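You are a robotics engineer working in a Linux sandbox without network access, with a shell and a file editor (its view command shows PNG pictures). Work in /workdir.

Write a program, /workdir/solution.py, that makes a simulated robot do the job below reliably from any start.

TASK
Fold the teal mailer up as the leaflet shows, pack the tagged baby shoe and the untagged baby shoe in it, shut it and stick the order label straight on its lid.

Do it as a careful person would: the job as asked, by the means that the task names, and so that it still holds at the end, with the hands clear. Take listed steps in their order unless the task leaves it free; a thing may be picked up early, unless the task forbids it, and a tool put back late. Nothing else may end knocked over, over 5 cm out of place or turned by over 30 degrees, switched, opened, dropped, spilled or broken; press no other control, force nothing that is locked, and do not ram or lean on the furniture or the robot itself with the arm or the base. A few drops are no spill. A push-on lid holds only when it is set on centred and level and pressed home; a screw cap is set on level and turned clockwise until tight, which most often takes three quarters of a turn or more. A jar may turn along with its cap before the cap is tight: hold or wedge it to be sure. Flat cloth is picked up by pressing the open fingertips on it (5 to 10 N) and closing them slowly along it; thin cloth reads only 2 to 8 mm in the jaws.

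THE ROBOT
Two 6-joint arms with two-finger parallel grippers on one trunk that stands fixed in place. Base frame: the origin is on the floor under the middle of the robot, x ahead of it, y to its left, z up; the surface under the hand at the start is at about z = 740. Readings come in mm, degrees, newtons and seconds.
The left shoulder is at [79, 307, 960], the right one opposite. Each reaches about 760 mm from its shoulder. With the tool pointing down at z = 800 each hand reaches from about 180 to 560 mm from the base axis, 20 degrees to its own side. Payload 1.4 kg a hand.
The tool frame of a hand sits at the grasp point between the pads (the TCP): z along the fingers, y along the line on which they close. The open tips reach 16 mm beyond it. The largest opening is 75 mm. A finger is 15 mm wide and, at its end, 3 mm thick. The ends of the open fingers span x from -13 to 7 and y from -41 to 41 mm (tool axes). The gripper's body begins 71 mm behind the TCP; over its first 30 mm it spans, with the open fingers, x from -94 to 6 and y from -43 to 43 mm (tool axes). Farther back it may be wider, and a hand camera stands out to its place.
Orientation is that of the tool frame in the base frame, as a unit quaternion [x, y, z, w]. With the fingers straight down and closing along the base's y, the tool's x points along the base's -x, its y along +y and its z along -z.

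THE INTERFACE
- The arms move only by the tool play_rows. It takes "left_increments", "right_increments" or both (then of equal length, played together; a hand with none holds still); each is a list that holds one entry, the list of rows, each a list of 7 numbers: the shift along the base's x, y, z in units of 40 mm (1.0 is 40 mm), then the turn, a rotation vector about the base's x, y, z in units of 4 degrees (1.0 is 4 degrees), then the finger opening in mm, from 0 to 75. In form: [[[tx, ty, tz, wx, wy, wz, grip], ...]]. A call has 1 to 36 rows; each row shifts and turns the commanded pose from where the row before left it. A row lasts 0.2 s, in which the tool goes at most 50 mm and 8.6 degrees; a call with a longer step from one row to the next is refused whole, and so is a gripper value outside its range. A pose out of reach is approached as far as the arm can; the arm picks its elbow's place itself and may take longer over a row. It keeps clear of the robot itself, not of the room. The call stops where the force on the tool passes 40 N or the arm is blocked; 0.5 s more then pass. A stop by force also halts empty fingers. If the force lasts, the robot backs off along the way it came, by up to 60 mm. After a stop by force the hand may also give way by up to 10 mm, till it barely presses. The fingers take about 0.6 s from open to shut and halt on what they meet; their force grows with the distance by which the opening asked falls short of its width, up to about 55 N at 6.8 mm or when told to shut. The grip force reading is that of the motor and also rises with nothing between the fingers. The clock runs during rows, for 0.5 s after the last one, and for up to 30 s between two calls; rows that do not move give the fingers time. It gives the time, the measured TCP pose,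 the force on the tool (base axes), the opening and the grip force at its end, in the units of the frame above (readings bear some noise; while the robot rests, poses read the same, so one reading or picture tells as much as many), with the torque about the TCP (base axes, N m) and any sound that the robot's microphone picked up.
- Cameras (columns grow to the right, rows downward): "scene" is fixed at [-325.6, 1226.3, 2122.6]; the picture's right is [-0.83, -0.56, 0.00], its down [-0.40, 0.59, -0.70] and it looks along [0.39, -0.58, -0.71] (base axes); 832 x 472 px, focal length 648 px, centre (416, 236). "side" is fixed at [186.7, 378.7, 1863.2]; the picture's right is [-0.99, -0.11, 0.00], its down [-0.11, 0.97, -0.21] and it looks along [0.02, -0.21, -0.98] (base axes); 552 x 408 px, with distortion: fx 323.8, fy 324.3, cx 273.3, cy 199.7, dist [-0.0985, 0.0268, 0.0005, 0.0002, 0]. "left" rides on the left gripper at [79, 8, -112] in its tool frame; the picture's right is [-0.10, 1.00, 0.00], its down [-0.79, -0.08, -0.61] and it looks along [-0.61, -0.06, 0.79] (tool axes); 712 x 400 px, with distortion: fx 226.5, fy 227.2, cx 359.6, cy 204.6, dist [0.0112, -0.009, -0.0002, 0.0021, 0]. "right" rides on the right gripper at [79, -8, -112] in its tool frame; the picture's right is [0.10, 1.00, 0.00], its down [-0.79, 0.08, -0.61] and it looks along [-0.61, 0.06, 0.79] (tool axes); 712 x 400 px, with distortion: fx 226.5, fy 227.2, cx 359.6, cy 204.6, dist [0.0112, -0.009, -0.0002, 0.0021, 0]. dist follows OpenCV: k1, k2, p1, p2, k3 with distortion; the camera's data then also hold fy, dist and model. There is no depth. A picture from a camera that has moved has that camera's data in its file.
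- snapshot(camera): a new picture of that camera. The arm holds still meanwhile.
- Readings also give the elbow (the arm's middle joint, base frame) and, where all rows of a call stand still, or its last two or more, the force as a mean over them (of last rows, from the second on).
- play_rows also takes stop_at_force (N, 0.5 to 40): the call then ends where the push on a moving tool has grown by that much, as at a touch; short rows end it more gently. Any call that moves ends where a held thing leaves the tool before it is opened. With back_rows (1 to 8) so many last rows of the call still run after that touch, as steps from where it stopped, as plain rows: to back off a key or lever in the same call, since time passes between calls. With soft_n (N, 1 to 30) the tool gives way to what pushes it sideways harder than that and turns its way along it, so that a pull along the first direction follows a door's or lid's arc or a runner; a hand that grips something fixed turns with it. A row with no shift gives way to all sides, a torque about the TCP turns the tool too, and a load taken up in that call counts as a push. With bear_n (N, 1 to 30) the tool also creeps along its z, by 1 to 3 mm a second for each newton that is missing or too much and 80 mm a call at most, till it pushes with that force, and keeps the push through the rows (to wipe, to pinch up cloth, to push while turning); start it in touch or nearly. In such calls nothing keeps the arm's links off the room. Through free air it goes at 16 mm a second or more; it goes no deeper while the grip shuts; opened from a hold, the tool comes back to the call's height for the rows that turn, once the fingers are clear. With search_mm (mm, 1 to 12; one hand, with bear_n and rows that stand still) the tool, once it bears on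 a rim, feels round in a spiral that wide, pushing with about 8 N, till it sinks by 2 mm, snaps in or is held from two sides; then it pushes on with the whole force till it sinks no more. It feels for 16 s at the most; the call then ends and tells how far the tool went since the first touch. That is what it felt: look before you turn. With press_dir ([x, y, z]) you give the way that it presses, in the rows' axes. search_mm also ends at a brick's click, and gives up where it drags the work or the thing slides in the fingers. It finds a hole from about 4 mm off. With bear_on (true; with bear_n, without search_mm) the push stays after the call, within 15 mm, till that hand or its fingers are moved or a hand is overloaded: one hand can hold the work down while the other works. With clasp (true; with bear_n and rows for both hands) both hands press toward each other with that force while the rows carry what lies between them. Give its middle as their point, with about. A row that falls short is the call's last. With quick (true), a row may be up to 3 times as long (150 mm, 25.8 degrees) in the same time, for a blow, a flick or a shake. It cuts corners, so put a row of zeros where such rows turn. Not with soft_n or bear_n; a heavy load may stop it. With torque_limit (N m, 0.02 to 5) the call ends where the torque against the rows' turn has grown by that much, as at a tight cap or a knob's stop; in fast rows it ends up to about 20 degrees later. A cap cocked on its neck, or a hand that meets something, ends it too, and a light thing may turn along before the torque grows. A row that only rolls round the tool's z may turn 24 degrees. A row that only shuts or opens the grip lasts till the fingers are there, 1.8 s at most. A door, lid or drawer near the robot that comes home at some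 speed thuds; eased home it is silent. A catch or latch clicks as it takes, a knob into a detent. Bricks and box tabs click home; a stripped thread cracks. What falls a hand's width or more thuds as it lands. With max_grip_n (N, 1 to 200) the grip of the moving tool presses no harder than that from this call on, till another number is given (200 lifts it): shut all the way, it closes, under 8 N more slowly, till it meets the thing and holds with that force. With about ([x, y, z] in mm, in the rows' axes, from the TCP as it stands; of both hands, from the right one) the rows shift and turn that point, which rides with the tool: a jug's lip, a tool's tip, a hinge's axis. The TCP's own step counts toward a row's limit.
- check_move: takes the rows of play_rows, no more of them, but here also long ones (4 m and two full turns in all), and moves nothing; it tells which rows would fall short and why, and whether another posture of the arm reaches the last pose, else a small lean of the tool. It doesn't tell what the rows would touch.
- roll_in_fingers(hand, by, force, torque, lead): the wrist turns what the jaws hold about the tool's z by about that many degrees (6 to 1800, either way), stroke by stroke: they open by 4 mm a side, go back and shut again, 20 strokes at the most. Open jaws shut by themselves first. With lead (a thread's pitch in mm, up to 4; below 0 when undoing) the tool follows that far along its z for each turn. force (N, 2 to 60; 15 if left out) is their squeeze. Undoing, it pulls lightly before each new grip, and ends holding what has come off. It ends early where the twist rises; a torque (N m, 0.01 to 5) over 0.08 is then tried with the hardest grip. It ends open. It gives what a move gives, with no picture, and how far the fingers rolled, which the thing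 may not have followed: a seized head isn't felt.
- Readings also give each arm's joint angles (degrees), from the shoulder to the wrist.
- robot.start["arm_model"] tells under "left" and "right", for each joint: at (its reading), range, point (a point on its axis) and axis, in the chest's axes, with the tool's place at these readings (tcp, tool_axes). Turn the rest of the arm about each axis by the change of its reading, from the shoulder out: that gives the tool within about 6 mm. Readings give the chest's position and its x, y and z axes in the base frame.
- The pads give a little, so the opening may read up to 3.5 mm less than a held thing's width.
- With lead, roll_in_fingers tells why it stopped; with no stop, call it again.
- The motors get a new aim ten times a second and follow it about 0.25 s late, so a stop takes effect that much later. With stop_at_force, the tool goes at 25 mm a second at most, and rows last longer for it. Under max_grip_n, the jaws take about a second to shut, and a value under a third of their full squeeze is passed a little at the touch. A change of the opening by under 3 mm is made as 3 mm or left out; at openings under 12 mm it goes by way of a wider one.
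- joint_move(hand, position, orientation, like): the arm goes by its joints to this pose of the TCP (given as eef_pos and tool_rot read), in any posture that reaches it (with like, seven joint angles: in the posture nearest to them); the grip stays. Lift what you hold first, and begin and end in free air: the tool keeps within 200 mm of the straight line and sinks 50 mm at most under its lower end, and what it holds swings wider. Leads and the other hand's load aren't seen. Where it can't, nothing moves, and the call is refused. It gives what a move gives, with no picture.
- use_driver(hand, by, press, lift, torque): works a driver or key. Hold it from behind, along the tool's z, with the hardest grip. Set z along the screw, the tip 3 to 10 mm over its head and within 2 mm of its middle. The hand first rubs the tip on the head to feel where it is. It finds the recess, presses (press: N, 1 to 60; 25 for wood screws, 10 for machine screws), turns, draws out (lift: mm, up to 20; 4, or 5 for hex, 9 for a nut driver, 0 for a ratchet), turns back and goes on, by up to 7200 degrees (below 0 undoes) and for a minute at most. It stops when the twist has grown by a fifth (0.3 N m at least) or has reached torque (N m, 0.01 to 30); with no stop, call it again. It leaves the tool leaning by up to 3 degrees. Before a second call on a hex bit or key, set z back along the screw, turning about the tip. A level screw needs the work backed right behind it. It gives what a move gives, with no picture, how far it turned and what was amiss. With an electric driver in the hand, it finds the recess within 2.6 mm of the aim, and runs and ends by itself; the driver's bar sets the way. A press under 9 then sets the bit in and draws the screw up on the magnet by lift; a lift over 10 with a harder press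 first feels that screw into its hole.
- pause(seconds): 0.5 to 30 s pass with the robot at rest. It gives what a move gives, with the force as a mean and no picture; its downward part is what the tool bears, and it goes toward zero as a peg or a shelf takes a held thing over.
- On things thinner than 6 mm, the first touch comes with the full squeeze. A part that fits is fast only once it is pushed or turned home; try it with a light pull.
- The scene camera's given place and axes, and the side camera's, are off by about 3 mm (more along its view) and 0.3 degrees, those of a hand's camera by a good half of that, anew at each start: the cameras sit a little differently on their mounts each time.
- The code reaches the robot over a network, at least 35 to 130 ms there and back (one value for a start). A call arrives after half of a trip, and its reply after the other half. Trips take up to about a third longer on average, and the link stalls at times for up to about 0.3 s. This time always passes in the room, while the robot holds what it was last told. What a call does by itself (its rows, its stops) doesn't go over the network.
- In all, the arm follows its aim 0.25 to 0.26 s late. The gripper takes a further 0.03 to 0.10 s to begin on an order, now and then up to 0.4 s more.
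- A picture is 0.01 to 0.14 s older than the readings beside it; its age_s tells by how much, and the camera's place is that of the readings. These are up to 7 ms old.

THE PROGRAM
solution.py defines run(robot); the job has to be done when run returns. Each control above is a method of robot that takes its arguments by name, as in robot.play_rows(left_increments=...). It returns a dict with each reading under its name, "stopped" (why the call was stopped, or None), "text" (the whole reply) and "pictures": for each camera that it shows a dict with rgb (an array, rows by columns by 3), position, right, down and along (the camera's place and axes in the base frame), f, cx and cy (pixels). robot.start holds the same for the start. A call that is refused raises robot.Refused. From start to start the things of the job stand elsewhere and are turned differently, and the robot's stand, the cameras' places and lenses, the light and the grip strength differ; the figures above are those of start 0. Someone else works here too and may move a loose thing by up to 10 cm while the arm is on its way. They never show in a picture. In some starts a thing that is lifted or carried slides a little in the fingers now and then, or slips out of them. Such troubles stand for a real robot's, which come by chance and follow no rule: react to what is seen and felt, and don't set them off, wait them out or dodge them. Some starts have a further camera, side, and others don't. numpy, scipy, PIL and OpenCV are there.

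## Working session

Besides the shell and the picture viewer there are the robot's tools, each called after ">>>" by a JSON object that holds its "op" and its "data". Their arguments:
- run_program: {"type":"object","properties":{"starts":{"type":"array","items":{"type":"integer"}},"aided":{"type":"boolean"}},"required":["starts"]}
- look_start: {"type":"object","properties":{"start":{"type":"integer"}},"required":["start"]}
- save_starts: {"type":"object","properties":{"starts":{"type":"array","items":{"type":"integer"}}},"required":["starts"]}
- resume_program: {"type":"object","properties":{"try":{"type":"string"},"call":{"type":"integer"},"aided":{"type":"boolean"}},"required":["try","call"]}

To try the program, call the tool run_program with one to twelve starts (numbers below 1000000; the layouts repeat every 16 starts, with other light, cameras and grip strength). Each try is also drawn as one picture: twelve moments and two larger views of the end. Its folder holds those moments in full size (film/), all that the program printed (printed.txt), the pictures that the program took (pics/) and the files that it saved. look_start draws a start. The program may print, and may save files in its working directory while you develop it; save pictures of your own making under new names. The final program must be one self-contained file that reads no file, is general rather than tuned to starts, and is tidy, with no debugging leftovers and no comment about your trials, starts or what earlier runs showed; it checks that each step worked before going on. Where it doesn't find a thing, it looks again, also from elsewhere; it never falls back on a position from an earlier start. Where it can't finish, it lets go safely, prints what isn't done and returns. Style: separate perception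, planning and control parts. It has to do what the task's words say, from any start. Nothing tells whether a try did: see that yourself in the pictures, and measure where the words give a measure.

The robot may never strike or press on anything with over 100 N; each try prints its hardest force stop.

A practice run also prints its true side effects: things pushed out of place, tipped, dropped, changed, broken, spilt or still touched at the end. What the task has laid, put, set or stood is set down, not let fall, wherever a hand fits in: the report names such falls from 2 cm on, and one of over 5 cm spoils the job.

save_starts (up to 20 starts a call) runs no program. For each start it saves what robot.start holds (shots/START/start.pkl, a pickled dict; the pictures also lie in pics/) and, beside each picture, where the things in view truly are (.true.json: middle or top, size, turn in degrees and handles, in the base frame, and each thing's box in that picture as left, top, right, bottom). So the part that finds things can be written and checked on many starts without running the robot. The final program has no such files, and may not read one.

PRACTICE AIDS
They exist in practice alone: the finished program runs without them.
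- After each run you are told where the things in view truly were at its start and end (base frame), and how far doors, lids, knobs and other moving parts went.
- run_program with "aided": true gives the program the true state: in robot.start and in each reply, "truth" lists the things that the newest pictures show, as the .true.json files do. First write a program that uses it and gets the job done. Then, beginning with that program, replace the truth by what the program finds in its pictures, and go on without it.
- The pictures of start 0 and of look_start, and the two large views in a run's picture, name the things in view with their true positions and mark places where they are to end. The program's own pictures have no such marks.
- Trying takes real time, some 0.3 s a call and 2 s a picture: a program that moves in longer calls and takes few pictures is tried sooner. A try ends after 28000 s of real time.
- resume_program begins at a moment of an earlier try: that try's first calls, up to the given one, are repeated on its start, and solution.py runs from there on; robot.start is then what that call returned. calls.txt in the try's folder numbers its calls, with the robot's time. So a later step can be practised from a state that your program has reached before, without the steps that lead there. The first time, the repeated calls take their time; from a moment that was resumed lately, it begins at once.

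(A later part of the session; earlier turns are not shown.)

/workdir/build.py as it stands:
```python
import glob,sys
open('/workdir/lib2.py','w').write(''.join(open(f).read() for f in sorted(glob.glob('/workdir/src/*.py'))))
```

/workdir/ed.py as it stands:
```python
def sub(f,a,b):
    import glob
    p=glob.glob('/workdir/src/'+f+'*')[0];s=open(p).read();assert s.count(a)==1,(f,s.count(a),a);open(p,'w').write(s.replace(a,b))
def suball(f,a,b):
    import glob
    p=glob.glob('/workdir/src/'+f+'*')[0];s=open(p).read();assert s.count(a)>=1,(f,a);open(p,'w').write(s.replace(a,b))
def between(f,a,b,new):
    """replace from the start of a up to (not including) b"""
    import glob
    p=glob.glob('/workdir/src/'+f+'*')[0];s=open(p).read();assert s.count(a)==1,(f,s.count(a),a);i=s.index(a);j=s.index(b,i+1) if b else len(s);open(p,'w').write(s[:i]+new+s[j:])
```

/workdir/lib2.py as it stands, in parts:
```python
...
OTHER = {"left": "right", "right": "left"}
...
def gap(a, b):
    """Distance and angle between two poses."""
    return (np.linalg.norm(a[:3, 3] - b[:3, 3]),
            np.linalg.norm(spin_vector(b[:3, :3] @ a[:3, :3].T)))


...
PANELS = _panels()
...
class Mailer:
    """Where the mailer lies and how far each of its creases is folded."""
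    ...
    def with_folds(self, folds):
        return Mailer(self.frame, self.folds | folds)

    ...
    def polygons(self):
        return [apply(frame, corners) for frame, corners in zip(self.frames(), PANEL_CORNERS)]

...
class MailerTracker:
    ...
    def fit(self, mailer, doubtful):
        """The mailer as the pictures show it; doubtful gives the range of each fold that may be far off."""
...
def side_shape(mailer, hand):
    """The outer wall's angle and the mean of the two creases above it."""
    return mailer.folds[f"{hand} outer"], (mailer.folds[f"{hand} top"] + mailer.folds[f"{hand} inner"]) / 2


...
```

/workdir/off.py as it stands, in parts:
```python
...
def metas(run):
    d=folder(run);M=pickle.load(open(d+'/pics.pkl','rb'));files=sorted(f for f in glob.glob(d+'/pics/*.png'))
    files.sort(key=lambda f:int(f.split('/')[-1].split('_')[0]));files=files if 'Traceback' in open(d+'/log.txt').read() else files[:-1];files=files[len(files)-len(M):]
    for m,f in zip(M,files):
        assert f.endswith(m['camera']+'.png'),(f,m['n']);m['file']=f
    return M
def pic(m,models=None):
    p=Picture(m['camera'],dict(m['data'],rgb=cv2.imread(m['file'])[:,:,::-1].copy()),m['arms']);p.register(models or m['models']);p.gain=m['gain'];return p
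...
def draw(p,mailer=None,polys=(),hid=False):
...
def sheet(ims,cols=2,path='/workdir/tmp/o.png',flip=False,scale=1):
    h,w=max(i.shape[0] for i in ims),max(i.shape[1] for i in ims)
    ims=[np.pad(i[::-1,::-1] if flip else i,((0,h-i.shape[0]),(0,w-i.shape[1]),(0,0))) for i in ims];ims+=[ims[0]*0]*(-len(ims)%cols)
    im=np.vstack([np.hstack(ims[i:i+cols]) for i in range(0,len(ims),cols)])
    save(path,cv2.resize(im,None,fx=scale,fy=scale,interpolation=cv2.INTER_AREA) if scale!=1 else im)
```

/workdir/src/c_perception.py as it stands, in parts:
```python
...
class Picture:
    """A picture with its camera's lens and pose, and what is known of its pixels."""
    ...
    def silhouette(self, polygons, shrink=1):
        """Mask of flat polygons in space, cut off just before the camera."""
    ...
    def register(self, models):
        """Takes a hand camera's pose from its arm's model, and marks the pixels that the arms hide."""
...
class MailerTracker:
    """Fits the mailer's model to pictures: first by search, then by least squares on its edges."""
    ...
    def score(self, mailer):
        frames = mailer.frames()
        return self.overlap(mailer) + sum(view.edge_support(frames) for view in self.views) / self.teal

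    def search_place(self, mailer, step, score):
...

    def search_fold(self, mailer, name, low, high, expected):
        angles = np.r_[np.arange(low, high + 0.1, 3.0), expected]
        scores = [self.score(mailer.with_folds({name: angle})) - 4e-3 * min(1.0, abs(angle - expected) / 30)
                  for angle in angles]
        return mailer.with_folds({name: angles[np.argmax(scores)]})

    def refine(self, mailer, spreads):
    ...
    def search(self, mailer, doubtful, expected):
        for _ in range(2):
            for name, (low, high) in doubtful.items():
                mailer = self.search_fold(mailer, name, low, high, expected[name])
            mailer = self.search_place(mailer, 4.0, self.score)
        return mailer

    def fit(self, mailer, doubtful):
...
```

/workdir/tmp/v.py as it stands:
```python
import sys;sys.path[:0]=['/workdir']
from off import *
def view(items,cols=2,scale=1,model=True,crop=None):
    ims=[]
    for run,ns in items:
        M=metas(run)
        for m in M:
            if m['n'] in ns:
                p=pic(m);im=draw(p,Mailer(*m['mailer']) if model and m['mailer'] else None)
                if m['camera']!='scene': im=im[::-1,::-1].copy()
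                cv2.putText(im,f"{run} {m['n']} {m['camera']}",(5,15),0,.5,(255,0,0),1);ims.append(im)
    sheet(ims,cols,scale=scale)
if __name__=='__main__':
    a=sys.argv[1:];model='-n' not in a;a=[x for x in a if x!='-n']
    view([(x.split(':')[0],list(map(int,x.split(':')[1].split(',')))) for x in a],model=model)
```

View /workdir/tmp/o.png

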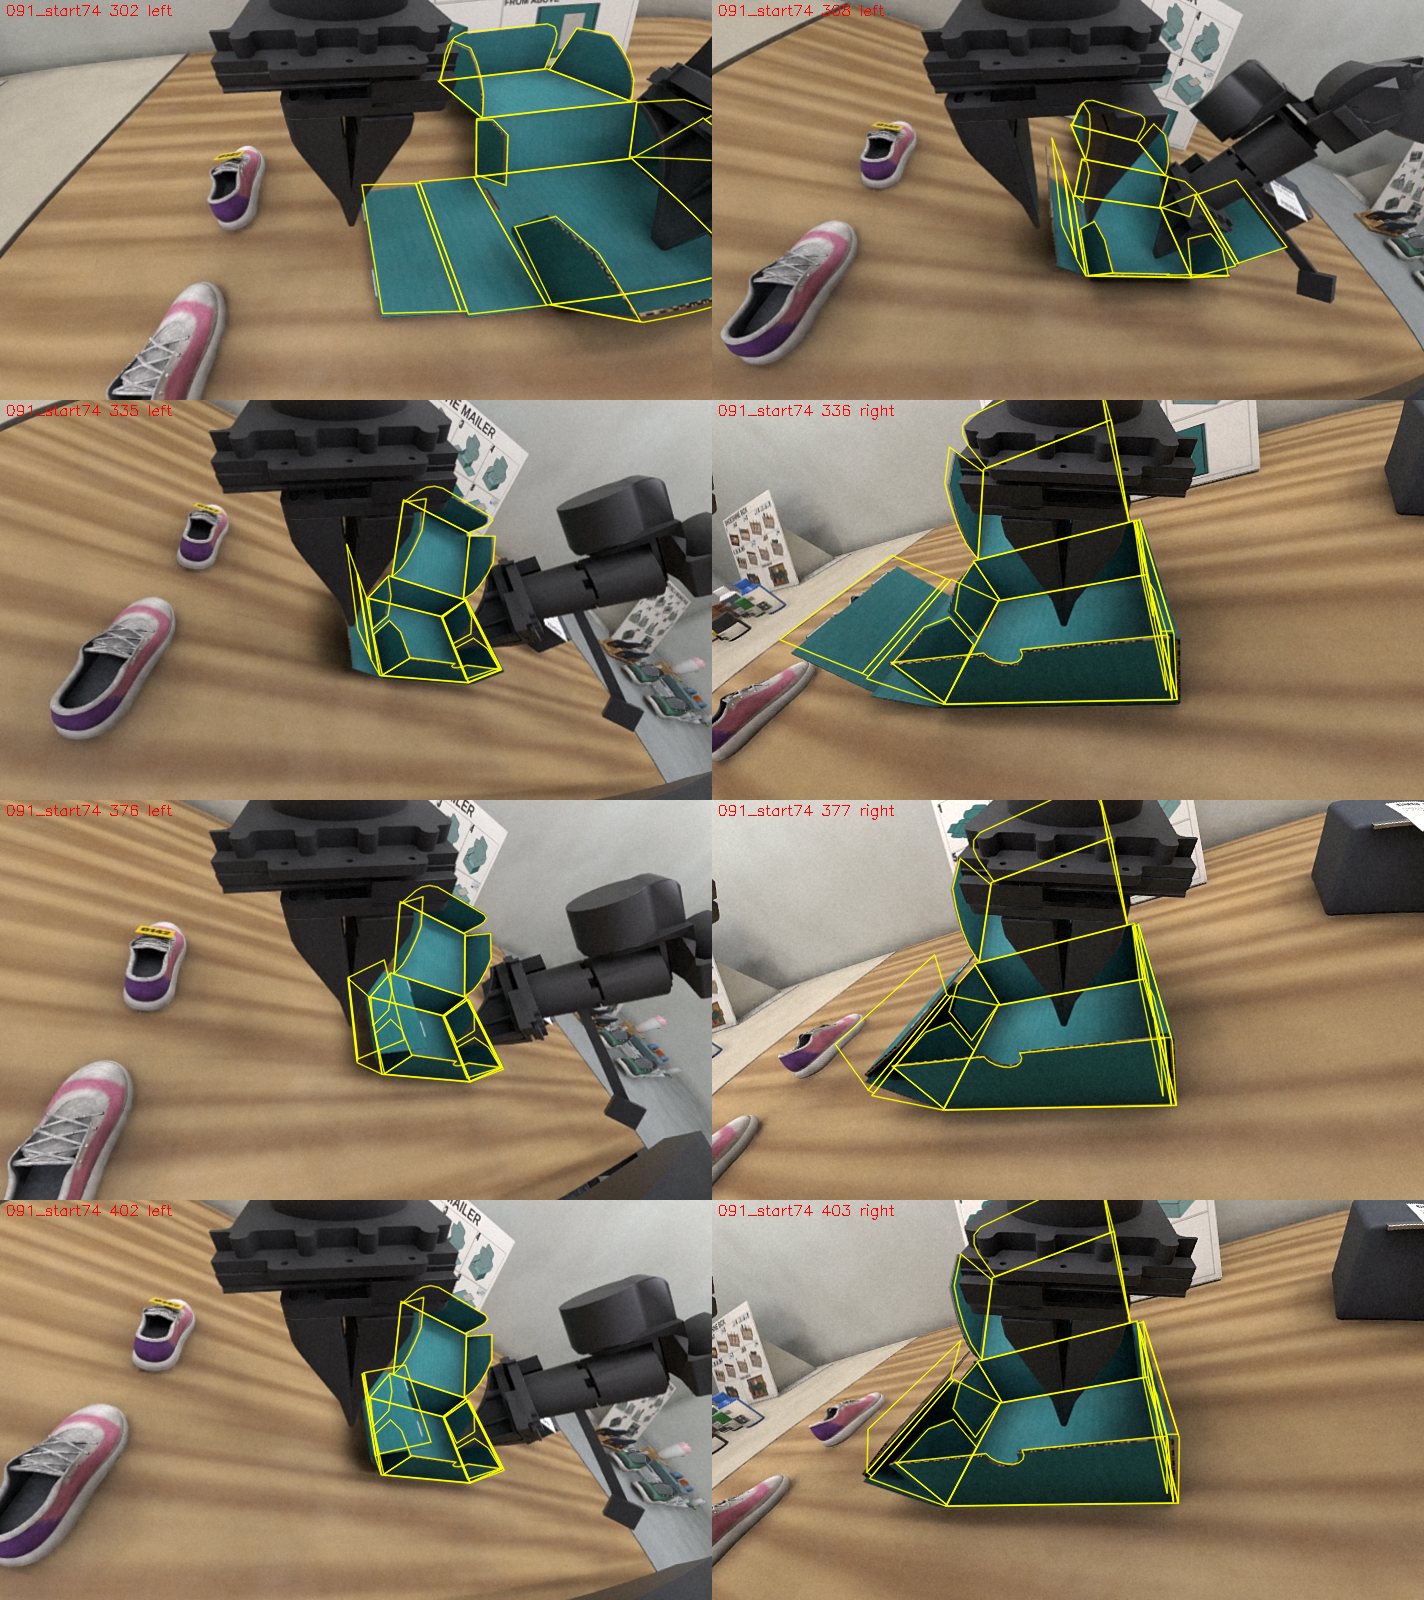

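```bash
cd /workdir; python3 - <<'EOF'
from ed import *
sub('c_','''    def search_fold(self, mailer, name, low, high, expected):
        angles = np.r_[np.arange(low, high + 0.1, 3.0), expected]
        scores = [self.score(mailer.with_folds({name: angle})) - 4e-3 * min(1.0, abs(angle - expected) / 30)
                  for angle in angles]
        return mailer.with_folds({name: angles[np.argmax(scores)]})
''','''    def search_folds(self, mailer, ranges, expected):
        """Tries creases at every combination of angles; the two close creases on top of a side bend alike."""
        def folded(angles):
            folds = dict(zip(ranges, angles))
            return mailer.with_folds(folds | {name.replace("inner", "top"): folds[name] for name in ranges})

        def worth(angles):
            surprise = sum(min(1.0, abs(angle - expected[name]) / 30) for name, angle in zip(ranges, angles))
            return self.score(folded(angles)) - 4e-3 * surprise

        grids = [np.r_[np.arange(low, high + 0.1, 3.0 * len(ranges) / (1 + name.endswith("inner"))), expected[name]]
                 for name, (low, high) in ranges.items()]
        return folded(max(itertools.product(*grids), key=worth))
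''')
sub('c_','''        for _ in range(2):
            for name, (low, high) in doubtful.items():
                mailer = self.search_fold(mailer, name, low, high, expected[name])
            mailer = self.search_place(mailer, 4.0, self.score)
        return mailer
''','''        for groups in ([doubtful], [{name: doubtful[name]} for name in doubtful]):
            for ranges in groups:
                mailer = self.search_folds(mailer, ranges, expected)
            mailer = self.search_place(mailer, 4.0, self.score)
        return mailer
''')
EOF
python3 build.py; cat > tmp/ss.py <<'EOF'
import sys,time;sys.path[:0]=['/workdir','/workdir/tmp']
from off import *
import os,oldp,lib2,harness
runs=[os.path.basename(d) for pat in sys.argv[2:] for d in sorted(glob.glob('/workdir/runs/'+pat)) if os.path.exists(d+'/pics.pkl')]
for run in runs[int(sys.argv[1])::2]:
    M=metas(run);G={}
    for m in M:
        if m.get('doubtful') and any('outer' in k for k in m['doubtful']): G.setdefault(m['group'],[]).append(m)
    for g,ms in G.items():
        d=ms[0]['doubtful'];hand=next(iter(d)).split()[0];w=ms[0]['where'].split('/')
        tf={harness.TRUE[t['name'][12:]]:t['now'] for m in ms for t in m['truth'] or [] if 'now' in t}
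        kind='prise' if 'raise_edge' in w[-3] else 'flat' if 'raise_edge' in ms[0]['where'] else 'raised' if 'raise_outer' in w[-3] else w[1].split(':')[0][:6]
        P=[pic(m) for m in ms];before=Mailer(*ms[0]['mailer'])
        nd={f'{hand} outer':d[f'{hand} outer'],f'{hand} inner':{'prise':(-6,45),'flat':(-6,45),'raised':(-9,45),'roll_s':(-9,66),'press_':(0,100)}[kind]}
        s=f'{run} {g+1} {kind:6s} {hand[0]} {len(ms)}'
        o,t,i=(tf.get(f'{hand} {k}',np.nan) for k in('outer','top','inner'));s+=f' true {o:3.0f} {o+t+i:4.0f} ({t:.0f},{i:.0f})'
        for mod,dd in((oldp,d),(lib2,nd)):
            t0=time.time();f,n=mod.MailerTracker(P).fit(before,dd);a,b=side_shape(f,hand);s+=f' | {a:3.0f} {a+2*b:4.0f} mv{gap(f.frame,before.frame)[0]:.0f} {time.time()-t0:.1f}s'
        print(s,flush=True)
EOF
(python3 tmp/ss.py 0 '091_*' > tmp/a0.txt &  python3 tmp/ss.py 1 '091_*' > tmp/a1.txt; wait); sort -k3,3 -k4,4 tmp/a0.txt tmp/a1.txt | grep -v flat
```

```text
091_start48 296 prise  l 1 true   0   15 (5,10) |   1   15 mv1 0.4s |  -1   16 mv1 0.9s
091_start64 298 prise  l 1 true   0   16 (9,7) |   2   16 mv1 0.5s |   2   15 mv0 1.0s
091_start65 280 prise  l 1 true   0   16 (11,5) |   3   15 mv1 0.7s |   2   17 mv1 1.7s
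091_start66 296 prise  l 1 true   0   13 (11,2) |   1   14 mv1 0.5s |  -0   15 mv0 1.0s
091_start69 268 prise  l 1 true   0   14 (10,4) |   2   13 mv1 0.5s |   1   14 mv1 1.0s
091_start71 270 prise  l 1 true   0   15 (10,5) |   2   14 mv0 0.5s |   2   14 mv0 0.9s
091_start73 261 prise  l 1 true   0   12 (10,2) |   0   14 mv1 0.5s |  -2   16 mv1 0.9s
091_start74 302 prise  l 1 true   0    4 (5,-1) |  -1    7 mv1 0.4s |  -2    8 mv1 0.9s
091_start76 328 prise  l 1 true   0   15 (10,5) |   1   14 mv1 0.5s |   0   15 mv1 1.0s
091_start78 264 prise  l 1 true   0   12 (10,2) |   1   13 mv1 0.5s |   1   12 mv1 1.0s
091_start79 379 prise  l 1 true   0   14 (11,4) |   1   14 mv1 0.5s |   0   15 mv1 1.0s
091_start48 273 prise  r 1 true   0    0 (0,-1) |  -1    4 mv1 0.5s |  -1    4 mv1 0.9s
091_start48 278 prise  r 1 true   0   10 (7,3) |   1   10 mv1 0.4s |   1   10 mv1 0.9s
091_start64 280 prise  r 1 true   0   15 (10,4) |   1   15 mv1 0.5s |   1   15 mv1 0.9s
091_start65 262 prise  r 1 true   0    6 (4,2) |  -0    8 mv1 0.5s |   0    7 mv1 1.0s
091_start66 278 prise  r 1 true   0   10 (7,3) |   1   11 mv1 0.5s |   1   11 mv1 1.0s
091_start69 250 prise  r 1 true   0   11 (7,4) |   1   11 mv1 0.5s |   1   11 mv1 0.9s
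091_start71 252 prise  r 1 true   0    6 (6,0) |   0    8 mv1 0.5s |   0    8 mv1 1.0s
091_start73 243 prise  r 1 true   0   14 (6,8) |   2   11 mv1 0.5s |   1   12 mv1 1.0s
091_start74 274 prise  r 1 true   0   13 (7,6) |   1   13 mv1 0.5s |   1   13 mv1 1.0s
091_start76 302 prise  r 1 true   0   11 (5,6) |   0   10 mv0 0.4s |  -1   11 mv0 0.9s
091_start78 246 prise  r 1 true   0   13 (9,3) |   2   13 mv1 0.4s |   2   13 mv1 0.9s
091_start79 361 prise  r 1 true   0   10 (9,2) |   2   10 mv1 0.5s |   2   10 mv1 0.9s
091_start48 302 raised l 1 true  59   61 (2,0) |  60   61 mv1 0.6s |  57  111 mv1 1.6s
091_start64 304 raised l 1 true  58   57 (0,-0) |  57   58 mv2 0.6s |  58   57 mv2 1.6s
091_start65 286 raised l 1 true  59   59 (0,-0) |  64   65 mv7 0.6s |  60   59 mv3 1.7s
091_start66 302 raised l 1 true  59   57 (-1,-1) |  57   58 mv2 0.6s |  57   58 mv2 1.8s
091_start69 274 raised l 1 true  58   58 (0,-0) |  57   58 mv1 0.6s |  57   58 mv1 1.7s
091_start71 276 raised l 1 true  58   57 (-0,-1) |  56   57 mv3 0.6s |  57   56 mv3 1.8s
091_start73 267 raised l 1 true  58   58 (0,-0) |  58   59 mv3 0.6s |  58   58 mv2 1.6s
091_start74 308 raised l 1 true  32   70 (32,6) |  51   52 mv3 0.6s |  32   68 mv3 1.7s
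091_start76 334 raised l 1 true  58   57 (-0,-0) |  57   58 mv3 0.5s |  57   58 mv3 1.6s
091_start78 270 raised l 1 true  58   58 (0,-0) |  57   58 mv2 0.6s |  52  136 mv2 1.7s
091_start79 385 raised l 1 true  58   58 (0,-0) |  57   58 mv3 0.5s |  57   59 mv3 1.7s
091_start48 284 raised r 1 true  60   56 (-2,-1) |  57   58 mv9 0.6s |  60   54 mv14 1.7s
091_start64 286 raised r 1 true  58   57 (-0,-1) |  56   57 mv16 0.6s |  59   53 mv15 1.7s
091_start65 268 raised r 1 true  62   56 (-4,-2) |  55   56 mv16 0.7s |  65  155 mv6 1.8s
091_start66 284 raised r 1 true  60   60 (0,-0) |  58   59 mv7 0.6s |  61  128 mv10 1.8s
091_start69 256 raised r 1 true  58   59 (1,0) |  62   63 mv7 0.6s |  58   58 mv4 1.8s
091_start71 258 raised r 1 true  58   55 (-3,-1) |  56   57 mv16 0.6s |  60   51 mv15 1.7s
091_start73 249 raised r 1 true  58   57 (-0,-1) |  56   57 mv8 0.6s |  59   54 mv16 1.6s
091_start74 280 raised r 1 true  58   56 (-1,-1) |  55   56 mv13 0.6s |  60   51 mv14 1.8s
091_start76 308 raised r 1 true  59   56 (-1,-2) |  56   57 mv5 0.6s |  59   54 mv5 1.6s
091_start78 252 raised r 1 true  58   58 (0,-0) |  62   63 mv9 0.6s |  57   65 mv6 1.7s
091_start79 367 raised r 1 true  59   56 (-2,-1) |  56   57 mv6 0.6s |  60   52 mv6 1.7s
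091_start48 329 roll_s l 2 true nan  nan (1,-1) |  52   53 mv2 0.7s |  52   54 mv2 2.1s
091_start64 331 roll_s l 2 true  52  nan (nan,-1) |  52   53 mv1 0.7s |  52   52 mv1 2.1s
091_start65 317 roll_s l 2 true nan  nan (0,-0) |  55   56 mv3 1.2s |  54   58 mv3 3.8s
091_start66 329 roll_s l 2 true  53  nan (nan,-1) |  52   53 mv1 0.7s |  52   52 mv1 2.2s
091_start69 304 roll_s l 2 true nan  nan (-0,-0) |  51   52 mv4 0.8s |  50   56 mv4 2.1s
091_start71 301 roll_s l 2 true nan  nan (-0,-1) |  52   53 mv1 0.7s |  51   53 mv1 2.0s
091_start73 294 roll_s l 2 true  52  nan (nan,-0) |  52   53 mv2 0.7s |  51   54 mv2 2.1s
091_start74 335 roll_s l 2 true nan  nan (nan,6) |  38   39 mv3 0.8s |  25   59 mv3 2.1s
091_start74 354 roll_s l 2 true  50  158 (53,55) |  27  117 mv29 1.3s |  54   60 mv29 4.1s
091_start74 376 roll_s l 2 true  50  nan (nan,55) |  70  160 mv1 0.7s |  48  159 mv1 2.0s
091_start74 402 roll_s l 2 true nan  nan (51,56) |  67  157 mv3 0.8s |  47  152 mv3 2.1s
091_start76 362 roll_s l 2 true nan  nan (-0,-0) |  52   53 mv3 1.1s |  52   53 mv3 4.0s
091_start78 297 roll_s l 2 true  50  nan (nan,-0) |  50   51 mv1 0.7s |  50   51 mv1 2.2s
091_start79 412 roll_s l 2 true nan  nan (-0,-0) |  50   51 mv1 0.7s |  50   50 mv1 2.1s
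091_start48 319 roll_s r 1 true nan  nan (nan,-1) |  56   57 mv3 0.6s |  59  192 mv3 2.1s
091_start64 321 roll_s r 1 true nan  nan (nan,-1) |  55   56 mv2 0.6s |  56   54 mv2 2.1s
091_start65 303 roll_s r 1 true nan  nan (-4,-2) |  57   58 mv1 0.6s |  59  200 mv1 2.2s
091_start66 319 roll_s r 1 true nan  nan (0,-0) |  58   59 mv2 0.6s |  63  181 mv2 2.4s
091_start69 291 roll_s r 1 true nan  nan (1,0) |  54   55 mv5 0.6s |  54  197 mv4 2.2s
091_start71 291 roll_s r 1 true nan  nan (-3,-1) |  55   56 mv0 0.5s |  56   54 mv0 1.3s
091_start73 284 roll_s r 1 true nan  nan (-0,-1) |  53   54 mv3 0.6s |  53  182 mv3 2.2s
091_start74 325 roll_s r 1 true nan  nan (-1,-1) |  59   60 mv11 0.6s |  66  204 mv10 2.3s
091_start76 349 roll_s r 1 true nan  nan (-1,-2) |  54   55 mv4 0.6s |  56  176 mv4 2.2s
091_start78 287 roll_s r 1 true nan  nan (0,-0) |  55   56 mv1 0.4s |  55  183 mv1 1.2s
091_start79 402 roll_s r 1 true nan  nan (-2,-1) |  54   55 mv1 0.6s |  54  180 mv1 2.3s
```

```bash
cd /workdir; cat > tmp/oc.py <<'EOF'
import sys;sys.path[:0]=['/workdir','/workdir/tmp']
from off import *
M=metas('091_start66');ims=[]
for m in M:
    if m['n'] in (278,284,296,302,319):
        o=OTHER[m['camera']];q=next(x for x in M if x['camera']==o and x['n']>200)
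        p=Picture(o,dict(q['data'],rgb=np.full((400,712,3),120,np.uint8)),m['arms']);p.register(m['models'])
        ml=Mailer(*m['mailer']);im=draw(p,ml,hid=True)
        polys=[g for k,g in zip(PANELS,ml.polygons()) if k in (m['camera']+' inner',m['camera']+' outer')]
        s=p.silhouette(polys)>0;im[s]=im[s]//2+np.array([0,110,110],np.uint8);im=im[::-1,::-1].copy()
        cv2.putText(im,f"{m['n']} other={o}",(5,15),0,.5,(255,255,255),1);ims.append(im)
sheet(ims,2,scale=.8)
EOF
python3 tmp/oc.py
```

```text
(no output)
```

View /workdir/tmp/o.png

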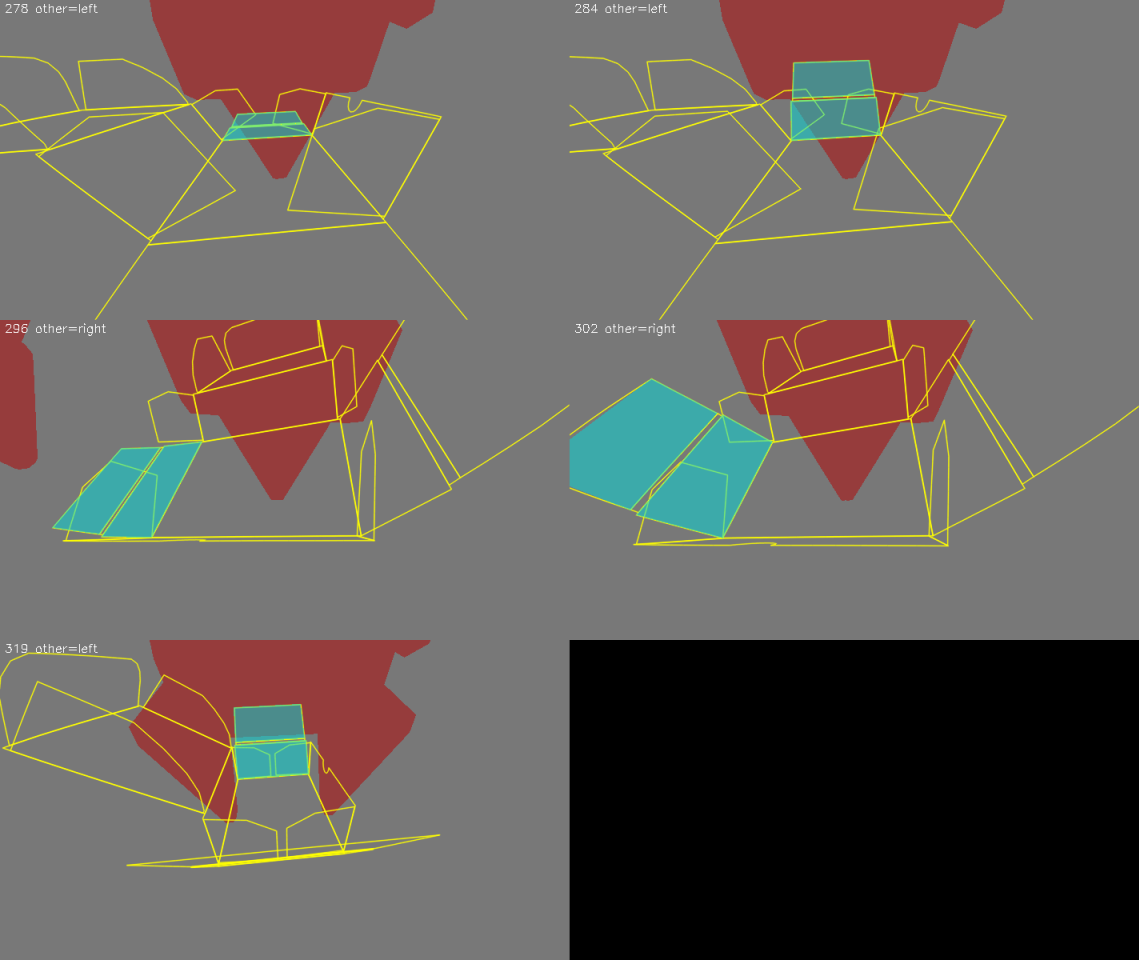

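```bash
cd /workdir; cat > tmp/ss2.py <<'EOF'
import sys,time;sys.path[:0]=['/workdir','/workdir/tmp']
from off import *
import os,oldp,lib2,harness
runs=[os.path.basename(d) for pat in sys.argv[2:] for d in sorted(glob.glob('/workdir/runs/'+pat)) if os.path.exists(d+'/pics.pkl')]
for run in runs[int(sys.argv[1])::2]:
    M=metas(run);G={}
    for m in M:
        if m.get('doubtful') and any('outer' in k for k in m['doubtful']): G.setdefault(m['group'],[]).append(m)
    for g,ms in G.items():
        d=ms[0]['doubtful'];hand=next(iter(d)).split()[0];w=ms[0]['where'].split('/')
        tf={harness.TRUE[t['name'][12:]]:t['now'] for m in ms for t in m['truth'] or [] if 'now' in t}
        kind='prise' if 'raise_edge' in w[-3] else 'flat' if 'raise_edge' in ms[0]['where'] else 'raised' if 'raise_outer' in w[-3] else w[1].split(':')[0][:6]
        if kind in('prise','flat'): continue
        P=[pic(m) for m in ms[:1]];before=Mailer(*ms[0]['mailer'])
        s=f'{run} {g+1} {kind:6s} {hand[0]}'
        o,t,i=(tf.get(f'{hand} {k}',np.nan) for k in('outer','top','inner'));s+=f' true {o:3.0f} {o+t+i:4.0f} ({t:.0f},{i:.0f})'
        T=MailerTracker(P)
        for r in ((-3,3),(9,30),(42,60)):
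            b=before.with_folds({f'{hand} top':np.mean(r),f'{hand} inner':np.mean(r)})
            f,n=T.fit(b,{f'{hand} outer':(15,80),f'{hand} inner':r});a,b=side_shape(f,hand);s+=f' | {a:3.0f} {a+2*b:4.0f} mv{gap(f.frame,before.frame)[0]:2.0f} s{T.score(f):.3f} n{n}'
        print(s,flush=True)
EOF
(python3 tmp/ss2.py 0 '091_*' '087_*' > tmp/a0.txt &  python3 tmp/ss2.py 1 '091_*' '087_*' > tmp/a1.txt; wait); sort -k3,3 -k4,4 tmp/a0.txt tmp/a1.txt | cut -c1-3,10-
```

```text
08732 324 approa l true nan  nan (-2,-1) |  55   52 mv 1 s1.322 n417 |  53   71 mv 1 s1.300 n371 |  52  172 mv 2 s1.294 n368
08733 350 approa l true nan  nan (0,-0) |  52   54 mv 5 s1.279 n342 |  52   72 mv 5 s1.253 n318 |  79  179 mv 3 s1.293 n305
08734 340 approa l true  55   54 (-1,-0) |  52   53 mv 0 s1.292 n356 |  53  104 mv 0 s1.260 n303 |  52  170 mv 1 s1.263 n325
08735 327 approa l true  53  nan (nan,0) |  53   54 mv 2 s1.306 n360 |  53   73 mv 2 s1.271 n322 |  52  168 mv 2 s1.282 n311
08736 317 approa l true  47   47 (-0,-0) |  49   45 mv17 s1.316 n407 |  41   54 mv17 s1.308 n400 |  46  164 mv18 s1.302 n370
08736 325 approa l true  47   47 (-0,-0) |  46   47 mv 2 s1.315 n407 |  43   63 mv 2 s1.301 n388 |  49  167 mv 2 s1.274 n339
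08737 300 approa l true nan  nan (0,-0) |  45   46 mv 1 s1.304 n370 |  43   67 mv 1 s1.283 n356 |  50  171 mv 1 s1.263 n318
08740 321 approa l true  51  nan (nan,-0) |  50   52 mv 2 s1.307 n391 |  49   64 mv 2 s1.279 n367 |  51  169 mv 3 s1.276 n344
08741 332 approa l true nan  nan (0,-0) |  51   51 mv 2 s1.317 n411 |  55   72 mv 2 s1.300 n372 |  50  170 mv 2 s1.294 n381
08732 313 approa r true nan  nan (-0,-1) |  57   54 mv 1 s1.242 n410 |  52   68 mv 0 s1.213 n397 |  54  171 mv 1 s1.229 n383
08733 339 approa r true nan  nan (1,0) |  56   56 mv 2 s1.222 n344 |  54   72 mv 2 s1.209 n325 |  80  182 mv 2 s1.223 n310
08734 329 approa r true nan  nan (-4,-2) |  59   53 mv 1 s1.236 n396 |  58  109 mv 1 s1.212 n336 |  57  174 mv 1 s1.240 n388
08735 316 approa r true nan  nan (1,0) |  57   54 mv 1 s1.258 n383 |  55   73 mv 1 s1.248 n360 |  55  171 mv 1 s1.261 n350
08736 276 approa r true nan  nan (1,0) |  54   54 mv 2 s1.265 n451 |  55   74 mv 2 s1.250 n423 |  54  170 mv 2 s1.266 n419
08736 290 approa r true nan  nan (85,nan) |  53   53 mv 1 s1.238 n438 |  52  105 mv 1 s1.219 n394 |  52  170 mv 1 s1.240 n403
08736 309 approa r true nan  nan (85,nan) |  54   51 mv 2 s1.231 n418 |  55   79 mv 2 s1.243 n427 |  90  192 mv 2 s1.275 n422
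08737 289 approa r true nan  nan (1,0) |  57   56 mv 1 s1.248 n382 |  58  106 mv 1 s1.211 n336 |  57  173 mv 1 s1.254 n358
08740 310 approa r true nan  nan (-2,-2) |  56   55 mv 1 s1.261 n367 |  56   71 mv 1 s1.248 n355 |  56  175 mv 1 s1.268 n345
08741 321 approa r true nan  nan (-4,-2) |  59   55 mv 2 s1.247 n434 |  57   73 mv 2 s1.224 n407 |  60  178 mv 2 s1.258 n416
08742 580 approa r true nan  nan (-0,-2) |  54   51 mv 3 s1.260 n381 |  53  106 mv 3 s1.246 n334 |  51  171 mv 3 s1.245 n352
08742 623 approa r true nan  nan (83,nan) |  55   54 mv10 s1.245 n387 |  57   82 mv10 s1.247 n381 |  55  176 mv10 s1.245 n373
08732 295 raised l true  60   58 (-2,-1) |  60   58 mv 1 s1.179 n249 |  54  104 mv 0 s1.088 n226 |  54  158 mv 0 s1.135 n218
08733 324 raised l true  57   58 (0,-0) |  57   57 mv 1 s1.191 n233 |  53   67 mv 2 s1.177 n209 |  50  151 mv 1 s1.148 n210
08734 313 raised l true  58   57 (-1,-0) |  57   56 mv 4 s1.183 n192 |  53   68 mv 3 s1.175 n169 |  67  172 mv 4 s1.132 n150
08735 299 raised l true  58   59 (1,0) |  56   59 mv 3 s1.215 n218 |  52  110 mv 2 s1.174 n204 |  51  153 mv 2 s1.166 n194
08736 258 raised l true  57   59 (1,0) |  57   59 mv 2 s1.176 n225 |  53  110 mv 2 s1.154 n217 |  53  151 mv 2 s1.155 n204
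08737 271 raised l true  58   59 (1,-0) |  57   59 mv 2 s1.217 n247 |  54  105 mv 2 s1.204 n238 |  54  171 mv 2 s1.215 n230
08740 295 raised l true  58   58 (1,-0) |  56   58 mv 3 s1.105 n193 |  52   69 mv 4 s1.083 n171 |  68  173 mv16 s1.053 n102
08741 304 raised l true  58   57 (0,-0) |  57   58 mv 1 s1.207 n269 |  54   67 mv 1 s1.203 n235 |  67  172 mv 2 s1.167 n200
08742 564 raised l true  61   56 (-4,-1) |  60   57 mv 2 s1.199 n252 |  53  109 mv 2 s1.135 n228 |  54  165 mv 2 s1.142 n218
09148 302 raised l true  59   61 (2,0) |  60   61 mv 1 s1.182 n221 |  57  107 mv 1 s1.153 n241 |  56  154 mv 1 s1.190 n222
09164 304 raised l true  58   57 (0,-0) |  58   57 mv 2 s1.210 n232 |  53   69 mv 2 s1.185 n200 |  69  170 mv 3 s1.154 n181
09165 286 raised l true  59   59 (0,-0) |  59   66 mv 3 s1.096 n134 |  60  114 mv 8 s1.051 n117 |  63  168 mv 8 s1.095 n125
09166 302 raised l true  59   57 (-1,-1) |  58   57 mv 1 s1.208 n226 |  53   70 mv 1 s1.183 n192 |  51  159 mv 2 s1.162 n178
09169 274 raised l true  58   58 (0,-0) |  57   58 mv 1 s1.221 n255 |  53   67 mv 1 s1.212 n223 |  51  156 mv 0 s1.174 n213
09171 276 raised l true  58   57 (-0,-1) |  57   56 mv 3 s1.186 n244 |  50  105 mv 4 s1.133 n212 |  51  158 mv 3 s1.152 n203
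09173 267 raised l true  58   58 (0,-0) |  57   59 mv 2 s1.211 n219 |  56  108 mv 2 s1.206 n188 |  53  148 mv 2 s1.184 n204
09174 308 raised l true  32   70 (32,6) |  48   55 mv 3 s1.141 n189 |  33   68 mv 3 s1.215 n211 |  31  150 mv 2 s1.210 n204
09176 334 raised l true  58   57 (-0,-0) |  56   58 mv 3 s1.245 n232 |  54  104 mv 2 s1.213 n165 |  51  156 mv 2 s1.202 n200
09178 270 raised l true  58   58 (0,-0) |  57   58 mv 2 s1.207 n222 |  53  104 mv 2 s1.188 n196 |  52  159 mv 2 s1.184 n184
09179 385 raised l true  58   58 (0,-0) |  57   59 mv 3 s1.172 n250 |  53  107 mv 3 s1.144 n241 |  53  157 mv 2 s1.156 n226
08732 277 raised r true  58   56 (-0,-1) |  57   55 mv 7 s1.138 n146 |  51   70 mv 6 s1.109 n124 |  68  173 mv 8 s1.076 n96
08733 306 raised r true  58   58 (1,0) |  57   56 mv14 s1.039 n135 |  54  104 mv10 s1.014 n63 |  69  189 mv14 s1.051 n76
08734 280 raised r true  61   54 (-5,-2) |  58   53 mv19 s1.022 n125 |  66  120 mv12 s1.098 n80 |  63  183 mv14 s1.096 n80
08735 281 raised r true  58   59 (1,0) |  55   58 mv 4 s1.210 n187 |  68  120 mv 6 s1.164 n98 |  66  176 mv 5 s1.197 n99
08736 240 raised r true  56   57 (1,1) |  56   54 mv10 s1.169 n143 |  51   68 mv 5 s1.166 n144 |  68  176 mv11 s1.102 n133
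08737 253 raised r true  57   59 (1,0) |  57   64 mv 7 s1.116 n110 |  70  127 mv14 s1.105 n75 |  64  184 mv 8 s1.137 n71
08740 277 raised r true  60   56 (-2,-2) |  56   57 mv 5 s1.085 n153 |  58  107 mv15 s1.007 n71 |  64  178 mv 6 s1.096 n71
08741 286 raised r true  62   56 (-4,-2) |  57   55 mv20 s0.976 n133 |  65  122 mv16 s1.018 n76 |  65  179 mv16 s1.042 n79
08742 546 raised r true  58   55 (-0,-2) |  57   52 mv17 s1.104 n145 |  52   69 mv 9 s1.150 n134 |  64  181 mv11 s1.124 n102
09148 284 raised r true  60   56 (-2,-1) |  57   58 mv 9 s1.066 n136 |  71  127 mv18 s0.979 n145 |  71  184 mv17 s1.020 n97
09164 286 raised r true  58   57 (-0,-1) |  58   54 mv13 s1.062 n126 |  72  124 mv16 s1.002 n138 |  69  177 mv16 s1.011 n126
09165 268 raised r true  62   56 (-4,-2) |  58   61 mv 9 s1.076 n86 |  66  122 mv12 s1.068 n75 |  65  179 mv11 s1.073 n76
09166 284 raised r true  60   60 (0,-0) |  57   58 mv 8 s1.112 n117 |  61  121 mv 8 s1.137 n128 |  63  177 mv 8 s1.192 n133
09169 256 raised r true  58   59 (1,0) |  55   66 mv 6 s1.171 n132 |  71  125 mv13 s1.127 n86 |  68  181 mv 8 s1.167 n93
09171 258 raised r true  58   55 (-3,-1) |  57   53 mv 7 s1.182 n123 |  51   68 mv 4 s1.124 n124 |  65  185 mv 5 s1.085 n90
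09173 249 raised r true  58   57 (-0,-1) |  56   54 mv17 s1.008 n148 |  51   70 mv10 s1.051 n108 |  69  189 mv14 s1.032 n92
09174 280 raised r true  58   56 (-1,-1) |  58   53 mv14 s1.133 n140 |  54   69 mv 8 s1.099 n97 |  66  180 mv14 s1.086 n111
09176 308 raised r true  59   56 (-1,-2) |  57   56 mv 4 s1.104 n139 |  68  128 mv10 s1.113 n51 |  70  177 mv18 s1.088 n76
09178 252 raised r true  58   58 (0,-0) |  57   65 mv 6 s1.105 n116 |  70  125 mv11 s1.133 n75 |  67  187 mv 8 s1.146 n87
09179 367 raised r true  59   56 (-2,-1) |  55   58 mv 6 s1.157 n137 |  69  123 mv15 s1.044 n78 |  65  185 mv 7 s1.112 n76
09148 329 roll_s l true nan  nan (1,-1) |  52   53 mv 2 s1.318 n379 |  52   72 mv 1 s1.279 n328 |  51  170 mv 1 s1.296 n327
09164 331 roll_s l true  52  nan (nan,-1) |  51   52 mv 2 s1.308 n348 |  53   72 mv 2 s1.282 n325 |  50  168 mv 3 s1.280 n327
09165 317 roll_s l true nan  nan (0,-0) |  56   55 mv 3 s1.296 n371 |  57  108 mv 3 s1.273 n321 |  55  176 mv 3 s1.299 n346
09166 329 roll_s l true  53  nan (nan,-1) |  52   52 mv 1 s1.313 n372 |  52   72 mv 1 s1.276 n340 |  50  170 mv 1 s1.292 n340
09169 304 roll_s l true nan  nan (-0,-0) |  50   52 mv 4 s1.320 n350 |  52   73 mv 4 s1.277 n312 |  50  168 mv 4 s1.291 n312
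09171 301 roll_s l true nan  nan (-0,-1) |  52   52 mv 1 s1.320 n393 |  52   72 mv 1 s1.286 n356 |  50  167 mv 1 s1.287 n354
09173 294 roll_s l true  52  nan (nan,-0) |  52   52 mv 2 s1.325 n420 |  54   72 mv 2 s1.309 n406 |  51  167 mv 3 s1.297 n379
09174 335 roll_s l true nan  nan (nan,6) |  38   44 mv 3 s1.255 n358 |  25   81 mv 3 s1.272 n362 |  24  112 mv 3 s1.254 n350
09174 354 roll_s l true  50  158 (53,55) |  77   82 mv30 s0.677 n37 |  63  102 mv36 s0.685 n61 |  56  138 mv37 s0.665 n93
09174 376 roll_s l true  50  nan (nan,55) |  49   54 mv 1 s1.260 n336 |  49  109 mv 1 s1.293 n346 |  48  154 mv 1 s1.309 n353
09174 402 roll_s l true nan  nan (51,56) |  47   53 mv 2 s1.251 n328 |  46  113 mv 1 s1.292 n352 |  45  150 mv 1 s1.302 n363
09176 362 roll_s l true nan  nan (-0,-0) |  54   54 mv 2 s1.324 n268 |  55   75 mv 2 s1.305 n256 |  50  169 mv 2 s1.295 n262
09178 297 roll_s l true  50  nan (nan,-0) |  49   50 mv 1 s1.317 n372 |  52   72 mv 1 s1.283 n334 |  49  168 mv 1 s1.296 n338
09179 412 roll_s l true nan  nan (-0,-0) |  50   50 mv 1 s1.305 n360 |  47   62 mv 1 s1.288 n338 |  50  168 mv 1 s1.279 n312
09148 319 roll_s r true nan  nan (nan,-1) |  58   55 mv 3 s1.221 n392 |  52   67 mv 3 s1.210 n382 |  58  176 mv 3 s1.227 n368
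09164 321 roll_s r true nan  nan (nan,-1) |  56   54 mv 2 s1.233 n414 |  56   73 mv 2 s1.216 n389 |  54  171 mv 2 s1.224 n382
09165 303 roll_s r true nan  nan (-4,-2) |  60   53 mv 1 s1.232 n367 |  56   71 mv 1 s1.216 n345 |  59  177 mv 1 s1.240 n345
09166 319 roll_s r true nan  nan (0,-0) |  59   57 mv 2 s1.272 n427 |  56   71 mv 2 s1.261 n400 |  63  181 mv 2 s1.286 n409
09169 291 roll_s r true nan  nan (1,0) |  51   51 mv 5 s1.266 n377 |  55   71 mv 5 s1.254 n373 |  54  170 mv 5 s1.273 n370
09171 291 roll_s r true nan  nan (-3,-1) |  56   54 mv 0 s1.277 n440 |  55   73 mv 0 s1.263 n418 |  52  169 mv 0 s1.251 n404
09173 284 roll_s r true nan  nan (-0,-1) |  55   52 mv 3 s1.240 n412 |  55   72 mv 3 s1.223 n388 |  53  168 mv 4 s1.223 n378
09174 325 roll_s r true nan  nan (-1,-1) |  58   61 mv11 s1.236 n302 |  54   66 mv11 s1.234 n306 |  67  188 mv10 s1.246 n300
09176 349 roll_s r true nan  nan (-1,-2) |  58   51 mv 4 s1.256 n299 |  55   73 mv 4 s1.237 n283 |  56  172 mv 4 s1.267 n283
09178 287 roll_s r true nan  nan (0,-0) |  56   55 mv 1 s1.248 n392 |  54   73 mv 1 s1.234 n372 |  56  172 mv 1 s1.248 n371
09179 402 roll_s r true nan  nan (-2,-1) |  55   53 mv 1 s1.252 n366 |  55   75 mv 1 s1.234 n348 |  54  171 mv 1 s1.248 n351
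```

```bash
cd /workdir; python3 tmp/v.py 091_start73:249,284,267,294 091_start66:284,319
```

```text
(no output)
```

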